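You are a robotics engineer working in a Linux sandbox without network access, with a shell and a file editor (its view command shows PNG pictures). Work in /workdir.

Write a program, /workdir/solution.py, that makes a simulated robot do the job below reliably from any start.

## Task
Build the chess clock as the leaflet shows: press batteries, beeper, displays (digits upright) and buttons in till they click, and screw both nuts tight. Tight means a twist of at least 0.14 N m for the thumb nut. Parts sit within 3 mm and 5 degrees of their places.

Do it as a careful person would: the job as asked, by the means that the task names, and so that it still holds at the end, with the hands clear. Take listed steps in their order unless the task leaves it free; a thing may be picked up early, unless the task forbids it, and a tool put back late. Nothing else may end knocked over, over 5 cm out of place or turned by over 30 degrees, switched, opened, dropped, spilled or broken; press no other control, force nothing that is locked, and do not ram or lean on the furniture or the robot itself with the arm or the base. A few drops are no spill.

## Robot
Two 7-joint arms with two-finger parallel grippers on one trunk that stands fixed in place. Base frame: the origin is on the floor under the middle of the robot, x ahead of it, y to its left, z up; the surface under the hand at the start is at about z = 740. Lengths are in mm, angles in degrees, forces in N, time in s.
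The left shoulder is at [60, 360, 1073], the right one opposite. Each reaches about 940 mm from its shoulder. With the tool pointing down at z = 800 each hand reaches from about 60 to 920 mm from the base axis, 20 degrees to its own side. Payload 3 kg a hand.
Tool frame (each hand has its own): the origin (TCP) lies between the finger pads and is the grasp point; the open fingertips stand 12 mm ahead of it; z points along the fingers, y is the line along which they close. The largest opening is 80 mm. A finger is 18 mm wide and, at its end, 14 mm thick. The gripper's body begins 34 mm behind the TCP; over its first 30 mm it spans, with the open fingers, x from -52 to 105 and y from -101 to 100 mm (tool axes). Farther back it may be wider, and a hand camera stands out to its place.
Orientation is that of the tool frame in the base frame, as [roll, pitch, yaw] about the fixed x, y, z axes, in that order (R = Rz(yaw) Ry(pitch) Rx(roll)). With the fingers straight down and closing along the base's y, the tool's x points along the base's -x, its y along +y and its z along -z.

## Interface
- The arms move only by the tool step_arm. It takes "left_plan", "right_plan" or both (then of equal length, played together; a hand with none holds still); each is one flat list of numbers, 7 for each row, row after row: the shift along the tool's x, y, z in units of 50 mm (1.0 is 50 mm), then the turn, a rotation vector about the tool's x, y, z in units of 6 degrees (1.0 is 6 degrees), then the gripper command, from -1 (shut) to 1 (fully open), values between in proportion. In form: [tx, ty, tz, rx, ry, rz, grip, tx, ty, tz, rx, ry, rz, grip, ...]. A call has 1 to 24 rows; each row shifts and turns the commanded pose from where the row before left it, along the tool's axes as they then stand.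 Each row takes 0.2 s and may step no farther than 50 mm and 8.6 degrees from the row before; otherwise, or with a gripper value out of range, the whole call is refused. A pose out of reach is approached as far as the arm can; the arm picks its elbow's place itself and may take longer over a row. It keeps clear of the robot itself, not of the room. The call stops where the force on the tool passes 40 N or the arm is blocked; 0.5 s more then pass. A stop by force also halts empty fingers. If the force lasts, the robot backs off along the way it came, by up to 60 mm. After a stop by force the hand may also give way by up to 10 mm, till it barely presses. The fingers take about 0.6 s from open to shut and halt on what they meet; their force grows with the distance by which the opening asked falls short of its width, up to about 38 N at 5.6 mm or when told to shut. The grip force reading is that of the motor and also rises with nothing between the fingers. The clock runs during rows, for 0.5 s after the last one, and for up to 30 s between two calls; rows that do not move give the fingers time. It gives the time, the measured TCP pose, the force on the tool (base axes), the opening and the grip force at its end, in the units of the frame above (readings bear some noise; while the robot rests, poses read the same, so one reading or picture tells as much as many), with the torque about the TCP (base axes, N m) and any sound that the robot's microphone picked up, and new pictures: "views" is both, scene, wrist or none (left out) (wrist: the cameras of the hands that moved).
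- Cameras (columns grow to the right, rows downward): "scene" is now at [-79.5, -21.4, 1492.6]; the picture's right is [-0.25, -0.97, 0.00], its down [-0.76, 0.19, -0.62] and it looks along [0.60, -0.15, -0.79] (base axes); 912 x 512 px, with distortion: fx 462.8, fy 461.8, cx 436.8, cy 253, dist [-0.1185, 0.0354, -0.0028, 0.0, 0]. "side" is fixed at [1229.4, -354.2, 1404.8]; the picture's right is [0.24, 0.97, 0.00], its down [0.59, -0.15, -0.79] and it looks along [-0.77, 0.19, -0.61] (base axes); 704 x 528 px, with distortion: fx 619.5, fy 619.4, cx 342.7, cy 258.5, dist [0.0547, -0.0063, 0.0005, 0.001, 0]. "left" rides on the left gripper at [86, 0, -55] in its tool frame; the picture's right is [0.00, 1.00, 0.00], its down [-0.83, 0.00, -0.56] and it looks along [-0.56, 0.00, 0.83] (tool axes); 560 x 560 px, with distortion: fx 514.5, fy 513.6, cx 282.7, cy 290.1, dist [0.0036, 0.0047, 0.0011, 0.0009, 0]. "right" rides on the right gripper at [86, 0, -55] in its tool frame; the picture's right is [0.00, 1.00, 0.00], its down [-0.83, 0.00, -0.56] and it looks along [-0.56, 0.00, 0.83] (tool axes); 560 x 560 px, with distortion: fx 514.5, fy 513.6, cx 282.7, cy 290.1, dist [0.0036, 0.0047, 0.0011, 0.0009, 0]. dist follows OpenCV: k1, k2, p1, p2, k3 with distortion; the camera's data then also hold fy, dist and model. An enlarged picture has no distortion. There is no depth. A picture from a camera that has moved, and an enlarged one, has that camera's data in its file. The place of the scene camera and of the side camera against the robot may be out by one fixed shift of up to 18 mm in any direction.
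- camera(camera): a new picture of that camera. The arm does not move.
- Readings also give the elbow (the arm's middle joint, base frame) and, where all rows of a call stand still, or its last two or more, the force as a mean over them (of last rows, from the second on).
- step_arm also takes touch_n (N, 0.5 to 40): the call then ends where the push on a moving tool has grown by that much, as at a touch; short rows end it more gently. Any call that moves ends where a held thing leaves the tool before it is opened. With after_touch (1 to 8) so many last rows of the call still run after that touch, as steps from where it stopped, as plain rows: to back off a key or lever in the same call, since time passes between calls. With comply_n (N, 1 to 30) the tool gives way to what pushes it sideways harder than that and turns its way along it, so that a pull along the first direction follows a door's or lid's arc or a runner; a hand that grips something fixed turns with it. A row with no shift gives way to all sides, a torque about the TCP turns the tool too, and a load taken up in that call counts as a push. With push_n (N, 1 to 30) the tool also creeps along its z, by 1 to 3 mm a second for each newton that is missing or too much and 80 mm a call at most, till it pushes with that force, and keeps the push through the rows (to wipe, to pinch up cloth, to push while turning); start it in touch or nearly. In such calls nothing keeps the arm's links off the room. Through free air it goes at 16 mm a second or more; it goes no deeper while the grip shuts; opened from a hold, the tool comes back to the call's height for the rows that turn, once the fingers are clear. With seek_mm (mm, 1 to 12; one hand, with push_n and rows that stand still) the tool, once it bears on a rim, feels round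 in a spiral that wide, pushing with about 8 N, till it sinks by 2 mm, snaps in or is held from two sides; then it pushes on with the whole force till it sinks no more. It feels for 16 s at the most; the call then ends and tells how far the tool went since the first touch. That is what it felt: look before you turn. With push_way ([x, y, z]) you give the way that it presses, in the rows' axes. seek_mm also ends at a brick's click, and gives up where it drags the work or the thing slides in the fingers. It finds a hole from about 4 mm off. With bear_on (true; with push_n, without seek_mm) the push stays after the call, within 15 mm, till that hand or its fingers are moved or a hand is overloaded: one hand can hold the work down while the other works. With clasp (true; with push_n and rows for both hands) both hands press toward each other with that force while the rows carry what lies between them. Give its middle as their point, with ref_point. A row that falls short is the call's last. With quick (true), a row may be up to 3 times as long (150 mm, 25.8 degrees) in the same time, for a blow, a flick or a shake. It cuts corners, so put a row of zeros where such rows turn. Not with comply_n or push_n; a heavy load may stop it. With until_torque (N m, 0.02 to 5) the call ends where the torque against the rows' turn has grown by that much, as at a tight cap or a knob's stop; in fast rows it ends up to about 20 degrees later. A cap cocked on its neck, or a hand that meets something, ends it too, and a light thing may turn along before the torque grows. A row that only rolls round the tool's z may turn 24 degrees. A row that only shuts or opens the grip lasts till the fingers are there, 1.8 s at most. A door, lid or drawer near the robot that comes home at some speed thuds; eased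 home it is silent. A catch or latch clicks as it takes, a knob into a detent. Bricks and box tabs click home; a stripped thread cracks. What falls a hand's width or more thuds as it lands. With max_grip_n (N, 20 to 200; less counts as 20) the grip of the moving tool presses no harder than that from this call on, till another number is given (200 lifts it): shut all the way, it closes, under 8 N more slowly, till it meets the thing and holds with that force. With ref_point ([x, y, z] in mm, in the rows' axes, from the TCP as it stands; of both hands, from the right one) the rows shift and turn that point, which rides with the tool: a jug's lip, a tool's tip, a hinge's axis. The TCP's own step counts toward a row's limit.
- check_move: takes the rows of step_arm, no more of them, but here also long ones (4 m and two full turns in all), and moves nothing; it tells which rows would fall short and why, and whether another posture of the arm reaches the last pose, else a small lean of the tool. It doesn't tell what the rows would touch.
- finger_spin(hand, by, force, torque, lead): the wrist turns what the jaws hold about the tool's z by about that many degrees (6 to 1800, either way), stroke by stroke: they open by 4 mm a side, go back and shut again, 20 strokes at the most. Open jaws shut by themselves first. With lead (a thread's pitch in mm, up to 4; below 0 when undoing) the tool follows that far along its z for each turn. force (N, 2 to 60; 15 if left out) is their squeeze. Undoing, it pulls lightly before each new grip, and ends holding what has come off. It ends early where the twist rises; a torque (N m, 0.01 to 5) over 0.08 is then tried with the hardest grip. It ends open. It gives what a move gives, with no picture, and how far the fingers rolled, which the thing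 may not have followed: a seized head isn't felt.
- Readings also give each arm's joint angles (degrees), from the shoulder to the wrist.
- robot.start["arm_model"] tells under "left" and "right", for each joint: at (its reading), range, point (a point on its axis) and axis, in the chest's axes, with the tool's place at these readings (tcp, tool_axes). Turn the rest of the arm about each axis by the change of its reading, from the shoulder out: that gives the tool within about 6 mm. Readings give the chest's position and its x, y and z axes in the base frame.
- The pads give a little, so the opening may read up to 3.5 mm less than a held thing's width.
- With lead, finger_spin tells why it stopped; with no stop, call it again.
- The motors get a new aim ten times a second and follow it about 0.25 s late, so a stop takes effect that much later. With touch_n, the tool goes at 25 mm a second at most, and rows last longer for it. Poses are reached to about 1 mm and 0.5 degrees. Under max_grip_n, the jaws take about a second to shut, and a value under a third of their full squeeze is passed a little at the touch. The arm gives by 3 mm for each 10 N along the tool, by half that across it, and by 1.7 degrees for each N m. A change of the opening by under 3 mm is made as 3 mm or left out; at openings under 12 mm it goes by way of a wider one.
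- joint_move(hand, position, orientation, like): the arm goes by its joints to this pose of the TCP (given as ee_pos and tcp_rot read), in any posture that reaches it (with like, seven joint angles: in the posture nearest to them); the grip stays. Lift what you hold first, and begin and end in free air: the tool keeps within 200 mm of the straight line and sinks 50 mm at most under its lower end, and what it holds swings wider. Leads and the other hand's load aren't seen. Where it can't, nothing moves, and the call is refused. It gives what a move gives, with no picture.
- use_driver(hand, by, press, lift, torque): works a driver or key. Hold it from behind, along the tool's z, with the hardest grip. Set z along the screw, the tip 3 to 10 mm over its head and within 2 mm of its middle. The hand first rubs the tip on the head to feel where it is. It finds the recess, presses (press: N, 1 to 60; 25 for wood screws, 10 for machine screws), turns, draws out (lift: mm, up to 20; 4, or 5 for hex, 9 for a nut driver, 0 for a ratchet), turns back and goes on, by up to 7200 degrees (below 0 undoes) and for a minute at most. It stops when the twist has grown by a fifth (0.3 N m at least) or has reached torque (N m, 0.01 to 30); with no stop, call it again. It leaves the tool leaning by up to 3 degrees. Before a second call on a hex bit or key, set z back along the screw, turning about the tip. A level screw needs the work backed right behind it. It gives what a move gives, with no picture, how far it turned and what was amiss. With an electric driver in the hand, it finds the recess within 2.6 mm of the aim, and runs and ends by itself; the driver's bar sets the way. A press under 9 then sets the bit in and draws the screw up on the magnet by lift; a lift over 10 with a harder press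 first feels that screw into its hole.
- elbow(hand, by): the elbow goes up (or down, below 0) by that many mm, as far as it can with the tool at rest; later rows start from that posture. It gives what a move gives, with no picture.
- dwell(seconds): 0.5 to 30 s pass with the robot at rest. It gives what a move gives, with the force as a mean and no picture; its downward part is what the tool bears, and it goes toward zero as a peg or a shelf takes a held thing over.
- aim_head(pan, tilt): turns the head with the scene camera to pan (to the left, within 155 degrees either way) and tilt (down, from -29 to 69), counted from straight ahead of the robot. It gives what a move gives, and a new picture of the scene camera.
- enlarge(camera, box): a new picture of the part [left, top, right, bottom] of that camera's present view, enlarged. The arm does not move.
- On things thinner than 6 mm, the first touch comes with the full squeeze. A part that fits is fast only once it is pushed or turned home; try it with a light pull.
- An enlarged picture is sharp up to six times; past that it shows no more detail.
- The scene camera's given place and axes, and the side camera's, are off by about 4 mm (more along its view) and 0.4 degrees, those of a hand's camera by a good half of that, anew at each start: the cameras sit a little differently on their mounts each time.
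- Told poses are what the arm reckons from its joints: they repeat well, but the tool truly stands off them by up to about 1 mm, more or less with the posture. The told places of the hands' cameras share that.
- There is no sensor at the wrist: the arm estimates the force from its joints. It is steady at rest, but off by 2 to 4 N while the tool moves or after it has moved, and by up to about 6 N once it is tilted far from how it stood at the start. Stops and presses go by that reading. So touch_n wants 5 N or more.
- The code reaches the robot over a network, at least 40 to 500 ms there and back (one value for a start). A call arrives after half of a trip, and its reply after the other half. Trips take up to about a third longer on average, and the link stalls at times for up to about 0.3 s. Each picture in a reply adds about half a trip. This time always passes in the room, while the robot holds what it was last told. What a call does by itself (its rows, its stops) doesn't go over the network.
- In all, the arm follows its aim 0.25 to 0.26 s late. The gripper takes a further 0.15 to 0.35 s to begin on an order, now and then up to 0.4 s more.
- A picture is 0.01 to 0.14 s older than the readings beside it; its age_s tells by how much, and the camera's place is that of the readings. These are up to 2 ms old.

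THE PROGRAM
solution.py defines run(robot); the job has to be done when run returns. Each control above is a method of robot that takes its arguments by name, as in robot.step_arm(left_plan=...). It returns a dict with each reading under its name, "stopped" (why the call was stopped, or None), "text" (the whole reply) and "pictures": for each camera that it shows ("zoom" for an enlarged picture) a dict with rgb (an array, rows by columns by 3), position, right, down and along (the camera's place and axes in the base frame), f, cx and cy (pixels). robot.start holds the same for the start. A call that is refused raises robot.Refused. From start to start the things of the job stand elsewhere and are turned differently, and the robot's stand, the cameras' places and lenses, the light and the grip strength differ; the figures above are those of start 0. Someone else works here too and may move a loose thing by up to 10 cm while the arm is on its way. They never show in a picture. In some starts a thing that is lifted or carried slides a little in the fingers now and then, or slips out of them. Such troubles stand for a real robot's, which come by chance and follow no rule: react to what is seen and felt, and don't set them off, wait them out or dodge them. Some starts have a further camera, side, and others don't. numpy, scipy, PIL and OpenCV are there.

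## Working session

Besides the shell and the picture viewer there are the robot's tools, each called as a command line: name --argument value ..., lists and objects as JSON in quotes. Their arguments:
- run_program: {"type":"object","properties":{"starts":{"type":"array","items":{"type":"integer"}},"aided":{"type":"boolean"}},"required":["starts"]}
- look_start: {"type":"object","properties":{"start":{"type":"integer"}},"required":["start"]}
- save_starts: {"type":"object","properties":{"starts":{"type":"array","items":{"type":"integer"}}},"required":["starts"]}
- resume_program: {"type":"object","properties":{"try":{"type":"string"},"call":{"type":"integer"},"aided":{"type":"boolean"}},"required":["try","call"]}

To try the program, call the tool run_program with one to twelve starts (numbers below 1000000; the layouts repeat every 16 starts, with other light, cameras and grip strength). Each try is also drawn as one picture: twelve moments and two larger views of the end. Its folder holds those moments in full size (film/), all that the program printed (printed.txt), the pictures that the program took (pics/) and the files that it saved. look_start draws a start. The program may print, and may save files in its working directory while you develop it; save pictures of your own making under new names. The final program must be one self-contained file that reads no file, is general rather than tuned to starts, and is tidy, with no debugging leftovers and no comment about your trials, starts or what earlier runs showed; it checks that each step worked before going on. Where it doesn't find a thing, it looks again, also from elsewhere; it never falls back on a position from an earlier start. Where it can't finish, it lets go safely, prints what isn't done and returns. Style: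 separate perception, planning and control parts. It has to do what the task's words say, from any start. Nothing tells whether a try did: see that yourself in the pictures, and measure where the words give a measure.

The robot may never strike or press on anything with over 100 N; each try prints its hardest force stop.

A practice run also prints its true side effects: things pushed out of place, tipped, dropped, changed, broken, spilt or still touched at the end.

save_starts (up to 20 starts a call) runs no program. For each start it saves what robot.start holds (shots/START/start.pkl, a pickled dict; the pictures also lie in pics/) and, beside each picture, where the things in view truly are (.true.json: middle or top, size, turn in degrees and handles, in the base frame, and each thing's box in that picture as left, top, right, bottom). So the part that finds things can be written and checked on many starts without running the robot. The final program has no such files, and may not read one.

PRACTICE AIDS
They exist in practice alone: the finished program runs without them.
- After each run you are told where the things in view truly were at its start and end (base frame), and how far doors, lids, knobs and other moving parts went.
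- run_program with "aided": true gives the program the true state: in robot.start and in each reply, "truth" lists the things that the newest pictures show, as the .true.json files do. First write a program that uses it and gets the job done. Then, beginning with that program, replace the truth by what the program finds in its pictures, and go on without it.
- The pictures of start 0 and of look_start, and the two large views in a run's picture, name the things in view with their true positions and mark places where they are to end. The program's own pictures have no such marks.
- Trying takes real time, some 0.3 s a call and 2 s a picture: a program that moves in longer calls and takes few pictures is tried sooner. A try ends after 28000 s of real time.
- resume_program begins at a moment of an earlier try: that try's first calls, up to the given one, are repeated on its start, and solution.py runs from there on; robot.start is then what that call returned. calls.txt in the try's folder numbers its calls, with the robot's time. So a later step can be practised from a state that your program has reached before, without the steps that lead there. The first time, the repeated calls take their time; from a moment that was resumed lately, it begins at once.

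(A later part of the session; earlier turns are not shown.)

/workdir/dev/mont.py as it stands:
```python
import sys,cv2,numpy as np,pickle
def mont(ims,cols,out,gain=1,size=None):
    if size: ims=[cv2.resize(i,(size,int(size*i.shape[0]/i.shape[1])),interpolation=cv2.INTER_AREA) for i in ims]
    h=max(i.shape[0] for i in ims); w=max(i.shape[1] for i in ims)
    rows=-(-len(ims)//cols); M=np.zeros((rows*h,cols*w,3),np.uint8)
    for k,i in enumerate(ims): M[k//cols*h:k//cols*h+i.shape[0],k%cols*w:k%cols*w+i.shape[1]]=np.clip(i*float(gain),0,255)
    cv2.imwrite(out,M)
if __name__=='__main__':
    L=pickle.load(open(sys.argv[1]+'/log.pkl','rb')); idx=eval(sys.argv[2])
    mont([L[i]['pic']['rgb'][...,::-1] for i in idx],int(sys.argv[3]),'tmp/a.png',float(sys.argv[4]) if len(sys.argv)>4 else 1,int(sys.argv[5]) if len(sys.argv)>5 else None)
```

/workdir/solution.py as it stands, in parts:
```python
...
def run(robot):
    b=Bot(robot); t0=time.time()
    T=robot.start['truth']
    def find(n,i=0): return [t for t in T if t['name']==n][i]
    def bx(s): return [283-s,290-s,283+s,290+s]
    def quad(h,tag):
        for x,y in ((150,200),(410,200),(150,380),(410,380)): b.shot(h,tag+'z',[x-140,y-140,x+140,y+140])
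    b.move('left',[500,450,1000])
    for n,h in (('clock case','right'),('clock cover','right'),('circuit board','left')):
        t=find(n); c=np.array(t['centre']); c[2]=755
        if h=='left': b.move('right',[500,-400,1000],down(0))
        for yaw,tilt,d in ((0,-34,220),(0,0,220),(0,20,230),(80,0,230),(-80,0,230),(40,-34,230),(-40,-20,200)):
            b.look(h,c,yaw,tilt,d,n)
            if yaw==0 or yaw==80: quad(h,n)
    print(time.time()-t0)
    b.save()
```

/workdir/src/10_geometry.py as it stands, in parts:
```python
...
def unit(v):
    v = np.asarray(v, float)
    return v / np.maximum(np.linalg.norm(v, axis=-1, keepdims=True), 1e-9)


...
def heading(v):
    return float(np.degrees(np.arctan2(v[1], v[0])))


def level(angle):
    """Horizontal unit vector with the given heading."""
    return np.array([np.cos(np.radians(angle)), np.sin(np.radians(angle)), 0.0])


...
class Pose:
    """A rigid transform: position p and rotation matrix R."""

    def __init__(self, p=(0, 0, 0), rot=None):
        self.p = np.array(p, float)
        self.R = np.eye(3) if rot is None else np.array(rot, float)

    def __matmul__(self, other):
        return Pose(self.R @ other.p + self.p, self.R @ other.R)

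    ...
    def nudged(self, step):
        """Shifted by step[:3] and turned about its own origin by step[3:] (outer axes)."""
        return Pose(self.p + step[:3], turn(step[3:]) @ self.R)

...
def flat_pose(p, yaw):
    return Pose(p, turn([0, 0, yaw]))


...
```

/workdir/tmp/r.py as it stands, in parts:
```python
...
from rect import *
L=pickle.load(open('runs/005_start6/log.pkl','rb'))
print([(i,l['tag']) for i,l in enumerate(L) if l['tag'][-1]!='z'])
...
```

View /workdir/tmp/a.png

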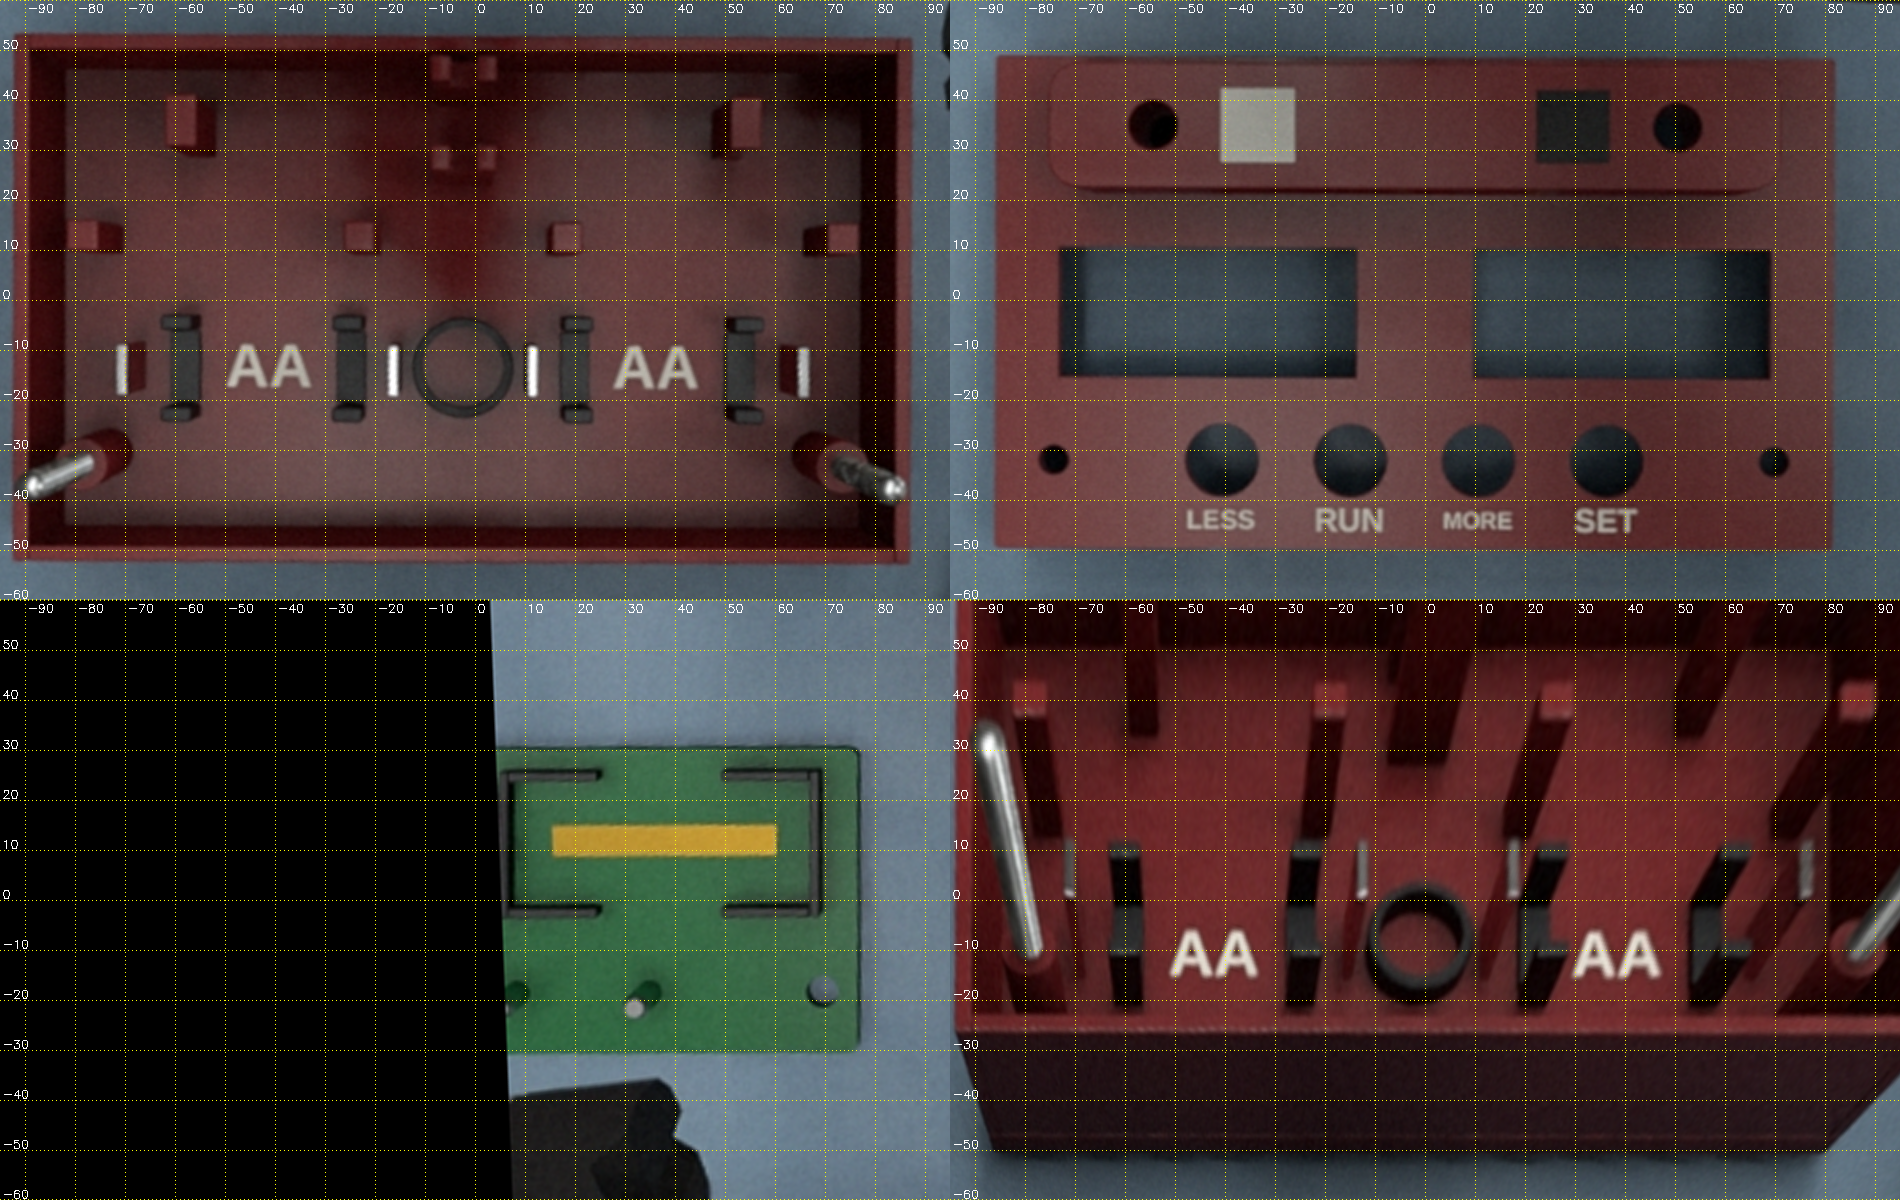

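```bash
cd /workdir; cat > src/00_head.py <<'E'
"""Builds the chess clock of the leaflet with a two-armed robot.

Lengths are in mm, angles in degrees, forces in N.  The file has five parts: geometry,
shapes (what the parts look like), perception, planning and control; the job itself is
at the end.
"""

import itertools

import cv2
import numpy as np
from scipy.optimize import least_squares
from scipy.spatial.transform import Rotation


E
cat > src/20_shape.py <<'E'
# ======================================================================================
# Shapes: the edges and the bulk of every part, each in its own frame
# ======================================================================================


class Shape:
    """Sampled edges to match against pictures, and simple solids that hide what lies behind."""

    def __init__(self, spacing):
        self.spacing = spacing
        self.points, self.tangents = np.zeros((0, 3)), np.zeros((0, 3))
        self.curve_of = np.zeros(0, int)
        self.flanks = []                    # x, y, (radius, z), (radius, z)
        self.boxes = np.zeros((0, 2, 3))    # lowest and highest corner
        self.rods = np.zeros((0, 5))        # x, y, radius, lowest z, highest z

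    def _curve(self, points, tangents):
        number = self.curve_of.max(initial=-1) + 1
        self.points = np.vstack([self.points, points])
        self.tangents = np.vstack([self.tangents, tangents])
        self.curve_of = np.r_[self.curve_of, np.full(len(points), number)]

    def _shares(self, length):
        count = max(2, int(round(length / self.spacing)))
        return (np.arange(count) + 1.0) / (count + 1)

    def line(self, a, b):
        a, b = np.array(a, float), np.array(b, float)
        shares = self._shares(np.linalg.norm(b - a))
        self._curve(a + shares[:, None] * (b - a), np.tile(unit(b - a), (len(shares), 1)))

    def rect(self, x, y, length, width, z, corner=0.0):
        dx, dy = length / 2, width / 2
        for side in (-1, 1):
            self.line([x - dx + corner, y + side * dy, z], [x + dx - corner, y + side * dy, z])
            self.line([x + side * dx, y - dy + corner, z], [x + side * dx, y + dy - corner, z])

    def ring(self, x, y, radius, z):
        count = max(12, int(2 * np.pi * radius / self.spacing))
        angles = np.arange(count) * 2 * np.pi / count
        cos, sin, zero = np.cos(angles), np.sin(angles), np.zeros(count)
        self._curve(np.c_[x + radius * cos, y + radius * sin, zero + z], np.c_[-sin, cos, zero])

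    def bulk(self, x, y, length, width, low, high):
        corners = [[x - length / 2, y - width / 2, low], [x + length / 2, y + width / 2, high]]
        self.boxes = np.concatenate([self.boxes, [corners]])

    def uprights(self, x, y, length, width, low, high):
        for sx, sy in itertools.product((-0.5, 0.5), repeat=2):
            self.line([x + sx * length, y + sy * width, low], [x + sx * length, y + sy * width, high])

    def block(self, x, y, length, width, low, high, foot=False):
        self.bulk(x, y, length, width, low, high)
        self.rect(x, y, length, width, high)
        self.uprights(x, y, length, width, low, high)
        if foot:
            self.rect(x, y, length, width, low)

    def lathe(self, x, y, profile, rings=None):
        """A solid of revolution from (radius, z) corners, z rising; rings picks visible rims."""
        for index, (radius, z) in enumerate(profile):
            if rings is None or index in rings:
                self.ring(x, y, radius, z)
        for (r0, z0), (r1, z1) in zip(profile, profile[1:]):
            if z1 > z0:
                self.rods = np.vstack([self.rods, [x, y, min(r0, r1), z0, z1]])
            if z1 - z0 > 1.5:
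                self.flanks.append((x, y, (r0, z0), (r1, z1)))

    def edges(self, eye):
        """Points, tangents and curve numbers of all edges, with the flanks' outlines from eye."""
        points, tangents, curves = [self.points], [self.tangents], [self.curve_of]
        number = self.curve_of.max(initial=-1)
        for x, y, (r0, z0), (r1, z1) in self.flanks:
            sight = eye - [x, y, z0]
            slope = (r1 - r0) / (z1 - z0)
            cosine = (r0 + slope * sight[2]) / max(np.hypot(sight[0], sight[1]), 1e-6)
            shares = self._shares(z1 - z0)[:, None]
            for side in (-1, 1):
                number += 1
                if abs(cosine) < 0.9:
                    out = level(heading(sight) + side * np.degrees(np.arccos(cosine)))
                    a, b = [x, y, z0] + r0 * out, [x, y, z1] + r1 * out
                    points.append(a + shares * (b - a))
                    tangents.append(np.tile(unit(b - a), (len(shares), 1)))
                    curves.append(np.full(len(shares), number))
        return np.vstack(points), np.vstack(tangents), np.concatenate(curves)

    def blocks(self, eye, points, reach=1.0, skin=0.12):
        """Which rays from eye to reach times the way to points pass through the bulk."""
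        rays = points - eye
        rays = np.where(np.abs(rays) < 1e-9, 1e-9, rays)
        hit = np.zeros(len(points), bool)
        if len(self.boxes):
            near = (self.boxes[None, :, 0] + skin - eye) / rays[:, None]
            far = (self.boxes[None, :, 1] - skin - eye) / rays[:, None]
            enter, leave = np.minimum(near, far).max(2), np.maximum(near, far).min(2)
            hit |= (np.maximum(enter, 0) < np.minimum(leave, reach)).any(1)
        if len(self.rods):
            start = eye[:2] - self.rods[:, :2]
            a = (rays[:, :2] ** 2).sum(1)[:, None]
            b = rays[:, :2] @ start.T
            square = b * b - a * ((start ** 2).sum(1) - (self.rods[:, 2] - skin) ** 2)
            root = np.sqrt(np.maximum(square, 0))
            near = (self.rods[:, 3] + skin - eye[2]) / rays[:, 2:]
            far = (self.rods[:, 4] - skin - eye[2]) / rays[:, 2:]
            enter = np.maximum((-b - root) / a, np.minimum(near, far))
            leave = np.minimum((-b + root) / a, np.maximum(near, far))
            hit |= (np.maximum(enter, 0) < np.minimum(leave, reach)).any(1)
        return hit


E
cat > src/30_view.py <<'E'
# ======================================================================================
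# Perception: pictures and the fitting of shapes to them
# ======================================================================================


class View:
    """An undistorted picture with its camera; correction is the camera's error on its mount."""

    def __init__(self, picture, correction=None):
        self.focal = np.array([picture["f"], picture.get("fy", picture["f"])], float)
        self.centre = np.array([picture["cx"], picture["cy"]], float)
        self.rgb = np.ascontiguousarray(picture["rgb"])
        if "dist" in picture:
            matrix = np.diag([*self.focal, 1.0])
            matrix[:2, 2] = self.centre
            self.rgb = cv2.undistort(self.rgb, matrix, np.array(picture["dist"], float))
        self.size = np.array(self.rgb.shape[1::-1])
        self.told = camera_pose(picture)
        self.camera = self.told @ (correction or Pose())
        self.smooth = cv2.GaussianBlur(self.rgb.astype(np.float32), (0, 0), 0.8)
        self.screens = []                   # (shape, pose) of things that hide parts of the view

    def project(self, points):
        local = self.camera.inverse()(points)
        return local[..., :2] / np.maximum(local[..., 2:], 1e-3) * self.focal + self.centre

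    def rays(self, pixels):
        flat = (np.asarray(pixels, float) - self.centre) / self.focal
        return np.concatenate([flat, np.ones_like(flat[..., :1])], -1) @ self.camera.R.T

    def at_height(self, pixels, z):
        rays = self.rays(pixels)
        return self.camera.p + rays * ((z - self.camera.p[2]) / rays[..., 2:])

    def depth(self, points):
        return (np.asarray(points, float) - self.camera.p) @ self.camera.R[:, 2]

    def scale(self, point):
        """Pixels per mm at that point."""
        return float(self.focal[0] / max(self.depth(point), 1.0))

    def contains(self, pixels, margin=0.0):
        return ((pixels >= margin) & (pixels <= self.size - 1 - margin)).all(-1)

    def hidden(self, points, skin=-0.6):
        covered = np.zeros(len(points), bool)
        for shape, pose in self.screens:
            inverse = pose.inverse()
            covered |= shape.blocks(inverse(self.camera.p), inverse(points), skin=skin)
        return covered


def camera_pose(picture):
    axes = np.array([picture["right"], picture["down"], picture["along"]], float).T
    left, _, right = np.linalg.svd(axes)
    return Pose(picture["position"], left @ right)


def sample(image, pixels):
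    """Bilinear values of an image at a two-dimensional array of pixel places."""
    pixels = pixels.astype(np.float32)
    return cv2.remap(image, pixels[..., 0], pixels[..., 1], cv2.INTER_LINEAR,
                     borderMode=cv2.BORDER_REPLICATE)


class Edges:
    """The edge points of a shape that a view shows, and where the picture has their edges."""

    def __init__(self, view, shape, pose):
        self.view = view
        eye = pose.inverse()(view.camera.p)
        points, tangents, curves = shape.edges(eye)
        pixels = view.project(pose(points))
        along = view.project(pose(points + 0.1 * tangents)) - pixels
        keep = view.contains(pixels, 4) & (np.linalg.norm(along, axis=1) > 0.025 * view.scale(pose.p))
        keep[keep] = ~shape.blocks(eye, points[keep]) & ~view.hidden(pose(points[keep]))
        self.points, self.curves, self.pixels = points[keep], curves[keep], pixels[keep]
        self.normals = unit(along[keep]) @ np.array([[0.0, 1.0], [-1.0, 0.0]])
        self.found = np.zeros(len(self.points))
        self.weights = np.zeros(len(self.points))

    def __len__(self):
        return len(self.points)

    def select(self, keep):
        for name in ("points", "curves", "pixels", "normals", "found", "weights"):
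            setattr(self, name, getattr(self, name)[keep])

    def keep_outline(self, shape, pose):
        """Keeps the points on the shape's outline, with their normals pointing outward."""
        inverse, view = pose.inverse(), self.view
        step = 0.8 * view.scale(pose.p)
        solid = [shape.blocks(inverse(view.camera.p),
                              inverse(view.camera.p + view.rays(self.pixels + side * step * self.normals)),
                              reach=np.inf) for side in (1, -1)]
        self.normals[solid[0]] *= -1
        self.select(solid[0] != solid[1])

    def _profiles(self, image, offsets, breadth):
        sideways = self.normals[:, ::-1] * [1, -1]
        line = self.pixels[:, None] + offsets[None, :, None] * self.normals[:, None]
        return sum(sample(image, line + shift * sideways[:, None])
                   for shift in (-breadth, 0, breadth)) / 3

    def match_colour(self, likeness, reach):
        """Finds along each outward normal where the part's colour ends."""
        if not len(self):
            return
        offsets = np.linspace(-reach, reach, 41)
        profile = self._profiles(likeness, offsets, 1.0)
        depth = 4
        sums = np.pad(np.cumsum(profile, 1), ((0, 0), (1, 0)))
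        drop = (2 * sums[:, depth:-depth] - sums[:, :-2 * depth] - sums[:, 2 * depth:]) / depth
        places = (offsets[depth - 1:-depth] + offsets[depth:len(offsets) - depth + 1]) / 2
        best = (drop * np.exp(-0.7 * (places / reach) ** 2)).argmax(1)
        self.found = places[best]
        self.weights = np.clip((drop[np.arange(len(best)), best] - 0.2) / 0.3, 0, 1)

    def match_contrast(self, reach):
        """Finds along each normal the clearest step in the picture."""
        if not len(self):
            return
        pitch = max(0.5, reach / 12)
        count = int(np.ceil(reach / pitch)) + 3
        offsets = np.arange(-count, count + 1) * pitch
        profile = self._profiles(self.view.smooth, offsets, 1.5)
        slope = np.linalg.norm(profile[:, 4:] - profile[:, :-4], axis=2)
        middle, places = slope[:, 1:-1], offsets[3:-3]
        peak = (middle >= slope[:, :-2]) & (middle > slope[:, 2:])
        best = (peak * np.sqrt(middle) * np.exp(-(places / reach) ** 2)).argmax(1)
        rows = np.arange(len(best))
        before, top, after = slope[rows, best], slope[rows, best + 1], slope[rows, best + 2]
        bend = np.minimum(before - 2 * top + after, -1e-6)
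        self.found = places[best] + pitch * np.clip((before - after) / (2 * bend), -0.5, 0.5)
        self.weights = peak[rows, best] * np.clip((top - 4.0) / 14.0, 0, 1)

    def misses(self, pose):
        """How far, in pixels, the edges at this pose lie from those found."""
        return ((self.view.project(pose(self.points)) - self.pixels) * self.normals).sum(1) - self.found

    def slopes(self, pose):
        """Change of the misses with a nudge of the pose."""
        view, world = self.view, pose(self.points)
        local = view.camera.inverse()(world)
        scaled = self.normals * view.focal / local[:, 2:]
        gradient = np.c_[scaled, -(scaled * local[:, :2]).sum(1) / local[:, 2]] @ view.camera.R.T
        return np.c_[gradient, np.radians(np.cross(world - pose.p, gradient))]


E
cat > dev/models0.py <<'E'
def case_shape():
    s=Shape(2.5); H=24; F=3
    s.bulk(0,0,170,100,0,F)
    for k in(-1,1):
        s.bulk(0,k*48.75,170,2.5,0,H); s.bulk(k*83.75,0,2.5,100,0,H)
    s.rect(0,0,170,100,H); s.rect(0,0,165,95,H); s.rect(0,0,170,100,0); s.uprights(0,0,170,100,0,H); s.rect(0,0,165,95,F)
    for k in(-1,1):
        s.lathe(k*73.5,-32,[(5.5,F),(5.5,20),(2.5,20),(2.5,47)],rings=[1])
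        s.block(k*73,12,6,6,F,20); s.block(k*20,12,6,6,F,20); s.block(k*54,35,6,10,F,22)
        for x in (13.6,66.4): s.block(k*x,-14,1.6,10,F,17)
        for x in (23.5,56.5):
            s.bulk(k*x,-14,6,20,F,5)
            for y in(-23,-5): s.block(k*x,y,6,3,F,15)
        for y in (26,43): s.block(k*4.3,y,3.5,4,25,31)
    for y in (26,43): s.bulk(0,y,12,4,F,25)
    s.ring(0,-14,10,7); s.ring(0,-14,8.5,7)
    return s
def cover_shape():
    s=Shape(2.5); H=13
    s.block(0,0,170,100,0,H,foot=True)
    s.bulk(0,33,130,24,H,28);s.bulk(0,33,140,12,H,28); s.rect(0,33,140,24,28,7); s.rect(0,33,140,24,H,7)
    for k in(-1,1):
        s.rect(k*42,-2.5,60,26,H); s.ring(k*73.5,-32,3,H); s.ring(k*13,-32,7.5,H); s.ring(k*39,-32,7.5,H); s.ring(k*50,33,4.7,28); s.rect(k*30,33,14,14,28)
    return s
def board_shape():
    s=Shape(2.5); H=2
    s.bulk(0,0,160,60,0,H); s.rect(0,0,160,60,H,3); s.rect(0,0,160,60,0,3)
    s.block(0,12,12,24,H,14)
    for k in(-1,1):
        s.ring(k*73.5,-18,3,H); s.rect(k*41,12,45,6,H)
        for x in(13,39): s.lathe(k*x,-18,[(2.5,H),(2.5,7),(1.8,8)],rings=[2])
    return s
E
cat > dev/core.py <<'E'
import glob,pickle,sys
for f in sorted(glob.glob('/workdir/src/*.py')): exec(compile(open(f).read(),f,'exec'))
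def draw(view,shape,pose,k=1,im=None,col=(0,255,255),gain=1.0):
    if im is None: im=cv2.resize(np.clip(view.rgb[...,::-1]*gain,0,255).astype('u1'),None,fx=k,fy=k,interpolation=cv2.INTER_CUBIC)
    e=Edges(view,shape,pose)
    for u in (e.pixels+.5)*k-.5: cv2.circle(im,(int(u[0]*16),int(u[1]*16)),12,col,-1,cv2.LINE_AA,4)
    return im
sys.path.insert(0,'/workdir/dev')
from mont import mont
E
cat > dev/measure.py <<'E'
exec(open('/workdir/dev/core.py').read())
def bundle(views,groups,shape,pose,reaches,free_sd=(0.5,.1),fix=None,rel=None,verbose=True):
    "pose, camera correction, per-stance offsets"
    G=max(groups)+1; x=np.zeros(12+6*G); 
    sd=np.r_[[100]*6 if fix is None else fix,[3]*3,[.4]*3,np.tile([free_sd[0]]*3+[free_sd[1]]*3,G)]
    def apply(x):
        c=Pose().nudged(x[6:12])
        for v,g in zip(views,groups): v.camera=v.told.nudged(x[12+6*g:18+6*g])@c
        return pose.nudged(x[:6])
    for reach in reaches:
        P=apply(x); E=[Edges(v,shape,P) for v in views]
        for e in E: e.match_contrast(max(1.5,reach*e.view.scale(P.p)))
        for it in range(3):
            P=apply(x); A=np.diag(1/sd**2); b=-x/sd**2; allm=[]
            for e,g in zip(E,groups):
                if not len(e): continue
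                m=e.misses(P); J0=e.slopes(P); v=e.view; c=max(.5,reach*v.scale(P.p)/3)
                w=e.weights/(1+(m/c)**2)**2/.5**2/4
                J=np.zeros((len(m),len(x))); J[:,:6]=J0
                gr=J0[:,:3]; W=P(e.points); Jc=-np.c_[gr,np.radians(np.cross(W-v.camera.p,gr))]
                J[:,12+6*g:18+6*g]=Jc; J[:,6:9]=Jc[:,:3]@v.camera.R; J[:,9:12]=Jc[:,3:]@v.camera.R
                A+=J.T@(J*w[:,None]); b-=J.T@(w*m); allm.append(m[e.weights>.5])
            x+=np.linalg.solve(A,b)
    P=apply(x)
    if verbose: print('pose',P,'cam',x[6:12].round(2),'med',np.median(np.abs(np.concatenate(allm))).round(2)); print(x[12:].reshape(-1,6).round(2))
    return P,x
def report(views,shape,P,reach=1.2,minv=0.08):
    D={}
    for v in views:
        e=Edges(v,shape,P)
        if not len(e): continue
        e.match_contrast(max(2,reach*v.scale(P.p))); m=e.misses(P); g=e.slopes(P)[:,:3]@P.R
        for c in np.unique(e.curves):
            k=e.curves==c; D.setdefault(c,[]).append((e.points[k],g[k],m[k],e.weights[k]))
    for c,l in sorted(D.items()):
        pts,g,m,w=[np.concatenate(a) for a in zip(*l)]
        if w.sum()<8: continue
        if c<=shape.curve_of.max():
            ap=shape.points[shape.curve_of==c]; at=shape.tangents[shape.curve_of==c]; mid=ap.mean(0); ring=np.abs(at.mean(0)).max()<.5
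            if ring: rad=np.linalg.norm(ap[0]-mid); g=np.c_[g,(g*unit(pts-mid)).sum(1)]
        else:
            f=shape.flanks[(c-shape.curve_of.max()-1)//2]; mid=np.array([f[0],f[1],(f[2][1]+f[3][1])/2]); rad=(f[2][0]+f[3][0])/2; ring=True
            g=np.c_[g,(g*unit((pts-mid)*[1,1,0])).sum(1)]
        d=np.zeros(g.shape[1])
        for it in range(15):
            r=m+g@d; ww=w/(1+(r/max(.7,3-it*.4))**2)**2; A=g.T@(g*ww[:,None])+np.eye(len(d))*.5; d=np.linalg.solve(A,-g.T@(ww*m))
        inl=(w*(np.abs(m+g@d)<1)).sum()/w.sum()
        if np.abs(d).max()>minv: print(c,('flank' if c>shape.curve_of.max() else 'ring') if ring else 'L'+'xyz'[np.abs(at[0]).argmax()],mid.round(1),'->',(mid+d[:3]).round(2),(f'r {rad:.2f}->{rad+d[3]:.2f}' if ring else ''),f'n{w.sum():.0f} in{inl:.2f}')
def load(run,tags):
    L=[l for l in pickle.load(open(f'/workdir/runs/{run}/log.pkl','rb')) if l['tag'] in tags]
    V=[View(l['pic']) for l in L]; G=[];last=None;g=-1
    for v in V:
        if last is None or np.linalg.norm(v.told.p-last)>2: g+=1
        last=v.told.p; G.append(g)
    return V,G
np.set_printoptions(suppress=True,linewidth=150)
E
cat > tmp/m1.py <<'E'
exec(open('/workdir/dev/measure.py').read()); exec(open('/workdir/dev/models0.py').read())
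V,G=load('005_start6',['clock cover','clock coverz']); s=cover_shape()
P,x=bundle(V,G,s,flat_pose([649,-347,740],-89),[4,3,2,2,1.5,1,1,.6],fix=[100,100,100,.2,.2,100])
report(V,s,P)
mont([draw(V[i],s,P,1.5) for i in (5,10,15,21)],2,'tmp/a.png')
E
python3 tmp/m1.py
```

```text
pose at [ 650.2 -346.9  739.9], turned -89.5, tilted 0.6 cam [-0.56  1.28  0.2   0.04 -0.35  0.16] med 0.55
[[-0.46  0.15 -0.57 -0.06 -0.28 -0.05]
 [-0.74 -0.55 -0.24  0.08 -0.28  0.  ]
 [ 0.27  0.04  1.8  -0.04  0.65  0.05]
 [-0.01 -0.4  -0.42 -0.06 -0.17  0.08]
 [ 0.2   0.34 -0.25  0.03 -0.06 -0.  ]
 [ 0.5   0.26 -0.12  0.05 -0.12 -0.04]
 [ 0.25  0.17 -0.21  0.05 -0.05 -0.06]]
1 Ly [-85.   0.  13.] -> [-84.83   0.    13.27]  n503 in0.86
2 Lx [-0. 50. 13.] -> [ 0.   49.83 13.02]  n271 in0.92
3 Ly [85.  0. 13.] -> [84.75  0.   13.39]  n480 in0.89
4 Lz [-85.  -50.    6.5] -> [-85.2  -49.36   6.5 ]  n26 in0.92
6 Lz [ 85.  -50.    6.5] -> [ 85.2  -49.38   6.5 ]  n26 in0.89
7 Lz [85.  50.   6.5] -> [84.47 49.71  6.5 ]  n10 in1.00
8 Lx [ -0. -50.   0.] -> [  0.   -49.49  -2.31]  n146 in0.99
12 Lx [ 0. 21. 28.] -> [ 0.   21.68 26.65]  n634 in0.87
13 Ly [-70.  33.  28.] -> [-70.01  33.    27.31]  n31 in0.54
14 Lx [ 0. 45. 28.] -> [-0.   44.78 28.14]  n439 in0.95
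15 Ly [70. 33. 28.] -> [69.61 33.   26.43]  n25 in0.72
16 Lx [ 0. 21. 13.] -> [-0.   21.73 13.22]  n551 in0.80
21 Ly [-72.   -2.5  13. ] -> [-72.06  -2.5   13.2 ]  n140 in0.91
22 Lx [-42.   10.5  13. ] -> [-42.    10.99  12.85]  n361 in0.78
23 Ly [-12.   -2.5  13. ] -> [-11.8   -2.5   13.21]  n158 in0.93
24 ring [-73.5 -32.   13. ] -> [-72.87 -32.15  13.07] r 3.00->2.90 n132 in0.86
25 ring [-13. -32.  13.] -> [-12.95 -32.12  12.96] r 7.50->7.41 n221 in0.95
26 ring [-39. -32.  13.] -> [-38.92 -32.12  12.98] r 7.50->7.41 n212 in0.97
27 ring [-50.  33.  28.] -> [-49.92  33.59  26.65] r 4.70->4.56 n123 in0.78
28 Lx [-30.  26.  28.] -> [-30.    26.16  28.  ]  n66 in0.82
29 Ly [-37.  33.  28.] -> [-37.1   33.    26.92]  n66 in0.89
30 Lx [-30.  40.  28.] -> [-30.    40.15  28.39]  n66 in0.91
31 Ly [-23.  33.  28.] -> [-22.82  33.    26.86]  n66 in0.82
32 Lx [ 42.  -15.5  13. ] -> [ 42.   -15.39  13.06]  n339 in0.85
33 Ly [12.  -2.5 13. ] -> [11.81 -2.5  13.18]  n157 in0.92
34 Lx [42.  10.5 13. ] -> [42.   10.98 12.96]  n335 in0.75
35 Ly [72.  -2.5 13. ] -> [72.07 -2.5  13.29]  n142 in0.88
36 ring [ 73.5 -32.   13. ] -> [ 72.95 -32.14  13.05] r 3.00->2.92 n134 in0.93
37 ring [ 13. -32.  13.] -> [ 13.02 -32.13  13.03] r 7.50->7.41 n217 in0.95
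38 ring [ 39. -32.  13.] -> [ 38.97 -32.14  13.03] r 7.50->7.41 n204 in0.97
39 ring [50. 33. 28.] -> [49.88 33.55 26.36] r 4.70->4.63 n126 in0.75
40 Lx [30. 26. 28.] -> [30.   26.26 27.71]  n72 in0.82
41 Ly [23. 33. 28.] -> [22.96 33.   26.74]  n71 in0.92
42 Lx [30. 40. 28.] -> [30.   40.1  28.23]  n72 in0.92
43 Ly [37. 33. 28.] -> [36.93 33.   26.64]  n70 in0.84
```

```bash
cd /workdir; python3 - <<'E'
s=open('dev/models0.py').read()
a=s.index('def cover_shape'); b=s.index('def board_shape')
s=s[:a]+'''def cover_shape():
    s=Shape(2.5); H=16
    s.block(0,0,170,100,0,H,foot=True)
    s.bulk(0,34,128,24,H,28);s.bulk(0,34,140,12,H,28); s.rect(0,34,140,24,28,7); s.rect(0,34,140,24,H,7)
    for k in(-1,1):
        s.rect(k*42,-2.3,60.4,26.4,H); s.ring(k*73,-32,3,H); s.ring(k*13,-32,7.5,H); s.ring(k*39,-32,7.5,H); s.ring(k*50,34,4.7,28); s.rect(k*30,34,14,14,28)
    return s
'''+s[b:]
open('dev/models0.py','w').write(s)
E
sed -i 's/fix=\[100,100,100,.2,.2,100\]/fix=[100,100,100,.05,.05,100]/; s/report(V,s,P)/report(V,s,P,minv=.12)/' tmp/m1.py; python3 tmp/m1.py
cat > tmp/m2.py <<'E'
exec(open('/workdir/dev/measure.py').read()); exec(open('/workdir/dev/models0.py').read())
V,G=load('005_start6',['clock case','clock casez']); s=case_shape()
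P,x=bundle(V,G,s,flat_pose([518,-144,740],-76),[4,3,2,2,1.5,1,1,.6],fix=[100,100,100,.05,.05,100])
mont([draw(V[i],s,P,1.5,gain=1.5) for i in (6,9,11,17)],2,'tmp/a.png')
E
python3 tmp/m2.py
```

```text
pose at [ 649.9 -346.8  737.7], turned -89.5, tilted 0.1 cam [-1.16  0.89 -0.56 -0.03 -0.19  0.21] med 0.37
[[-0.76 -0.23 -0.33  0.03 -0.31 -0.01]
 [ 0.83 -0.21  0.73 -0.    0.31 -0.01]
 [-0.47  0.16  0.93 -0.02  0.25 -0.  ]
 [ 0.07 -0.68 -0.68  0.12 -0.02  0.03]
 [-0.09  0.19 -0.21 -0.01 -0.05 -0.01]
 [ 0.29  0.5  -0.14  0.01 -0.11  0.03]
 [ 0.13  0.26 -0.3  -0.01 -0.02 -0.04]]
2 Lx [-0. 50. 16.] -> [ 0.   50.01 15.45]  n286 in0.93
4 Lz [-85. -50.   8.] -> [-84.75 -50.17   8.  ]  n30 in0.97
6 Lz [ 85. -50.   8.] -> [ 84.81 -50.07   8.  ]  n30 in0.93
7 Lz [85. 50.  8.] -> [84.56 49.75  8.  ]  n12 in1.00
8 Lx [ -0. -50.   0.] -> [  0.   -50.37   1.66]  n258 in0.92
9 Ly [-85.   0.   0.] -> [-84.71   0.     0.06]  n40 in1.00
11 Ly [85.  0.  0.] -> [84.67  0.    0.08]  n64 in1.00
12 Lx [ 0. 22. 28.] -> [ 0.   22.06 28.56]  n669 in1.00
13 Ly [-70.  34.  28.] -> [-69.13  34.    30.34]  n37 in0.74
14 Lx [ 0. 46. 28.] -> [ 0.   45.61 28.79]  n530 in0.97
15 Ly [70. 34. 28.] -> [69.91 34.   28.68]  n28 in0.72
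20 Lx [-42.  -15.5  16. ] -> [-42.   -15.36  15.93]  n344 in1.00
21 Ly [-72.2  -2.3  16. ] -> [-72.23  -2.3   15.87]  n154 in0.86
22 Lx [-42.   10.9  16. ] -> [-42.    11.05  15.76]  n360 in0.99
23 Ly [-11.8  -2.3  16. ] -> [-11.81  -2.3   15.74]  n171 in0.94
24 ring [-73. -32.  16.] -> [-72.98 -32.16  16.04] r 3.00->2.96 n132 in0.95
25 ring [-13. -32.  16.] -> [-12.98 -32.14  15.93] r 7.50->7.42 n221 in0.97
26 ring [-39. -32.  16.] -> [-38.97 -32.12  15.93] r 7.50->7.41 n212 in0.98
27 ring [-50.  34.  28.] -> [-49.98  33.88  28.71] r 4.70->4.56 n132 in0.91
28 Lx [-30.  27.  28.] -> [-30.    26.74  29.09]  n72 in1.00
29 Ly [-37.  34.  28.] -> [-37.18  34.    29.  ]  n66 in0.91
30 Lx [-30.  41.  28.] -> [-30.    40.92  29.12]  n66 in1.00
31 Ly [-23.  34.  28.] -> [-22.9   34.    28.91]  n66 in0.83
32 Lx [ 42.  -15.5  16. ] -> [ 42.   -15.35  15.97]  n339 in0.99
33 Ly [11.8 -2.3 16. ] -> [11.84 -2.3  15.68]  n171 in0.96
36 ring [ 73. -32.  16.] -> [ 73.01 -32.15  16.05] r 3.00->2.99 n135 in0.98
37 ring [ 13. -32.  16.] -> [ 13.03 -32.13  15.99] r 7.50->7.43 n217 in0.98
38 ring [ 39. -32.  16.] -> [ 39.03 -32.14  15.98] r 7.50->7.44 n204 in1.00
39 ring [50. 34. 28.] -> [50.1  33.84 28.75] r 4.70->4.57 n132 in0.91
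40 Lx [30. 27. 28.] -> [30.   26.76 29.04]  n72 in0.99
41 Ly [23. 34. 28.] -> [23.06 34.   28.78]  n72 in0.92
42 Lx [30. 41. 28.] -> [30.   40.79 29.11]  n72 in1.00
43 Ly [37. 34. 28.] -> [37.11 34.   28.77]  n67 in1.00
pose at [ 518.2 -143.4  742.8], turned -76.3, tilted 0.0 cam [-1.02  1.3  -3.11 -0.04 -0.11  0.1 ] med 0.65
[[ 0.16 -0.03 -0.15 -0.06  0.18 -0.05]
 [-0.8  -0.24 -0.23 -0.01 -0.25 -0.04]
 [-0.19 -0.12  0.36 -0.03 -0.05 -0.08]
 [ 0.38  0.48  0.28 -0.02  0.02  0.08]
 [ 1.05  0.14  0.37  0.04 -0.13  0.05]
 [-0.12  0.01 -0.38 -0.01  0.05  0.04]
 [-0.47 -0.25 -0.24 -0.03  0.07  0.  ]]
```

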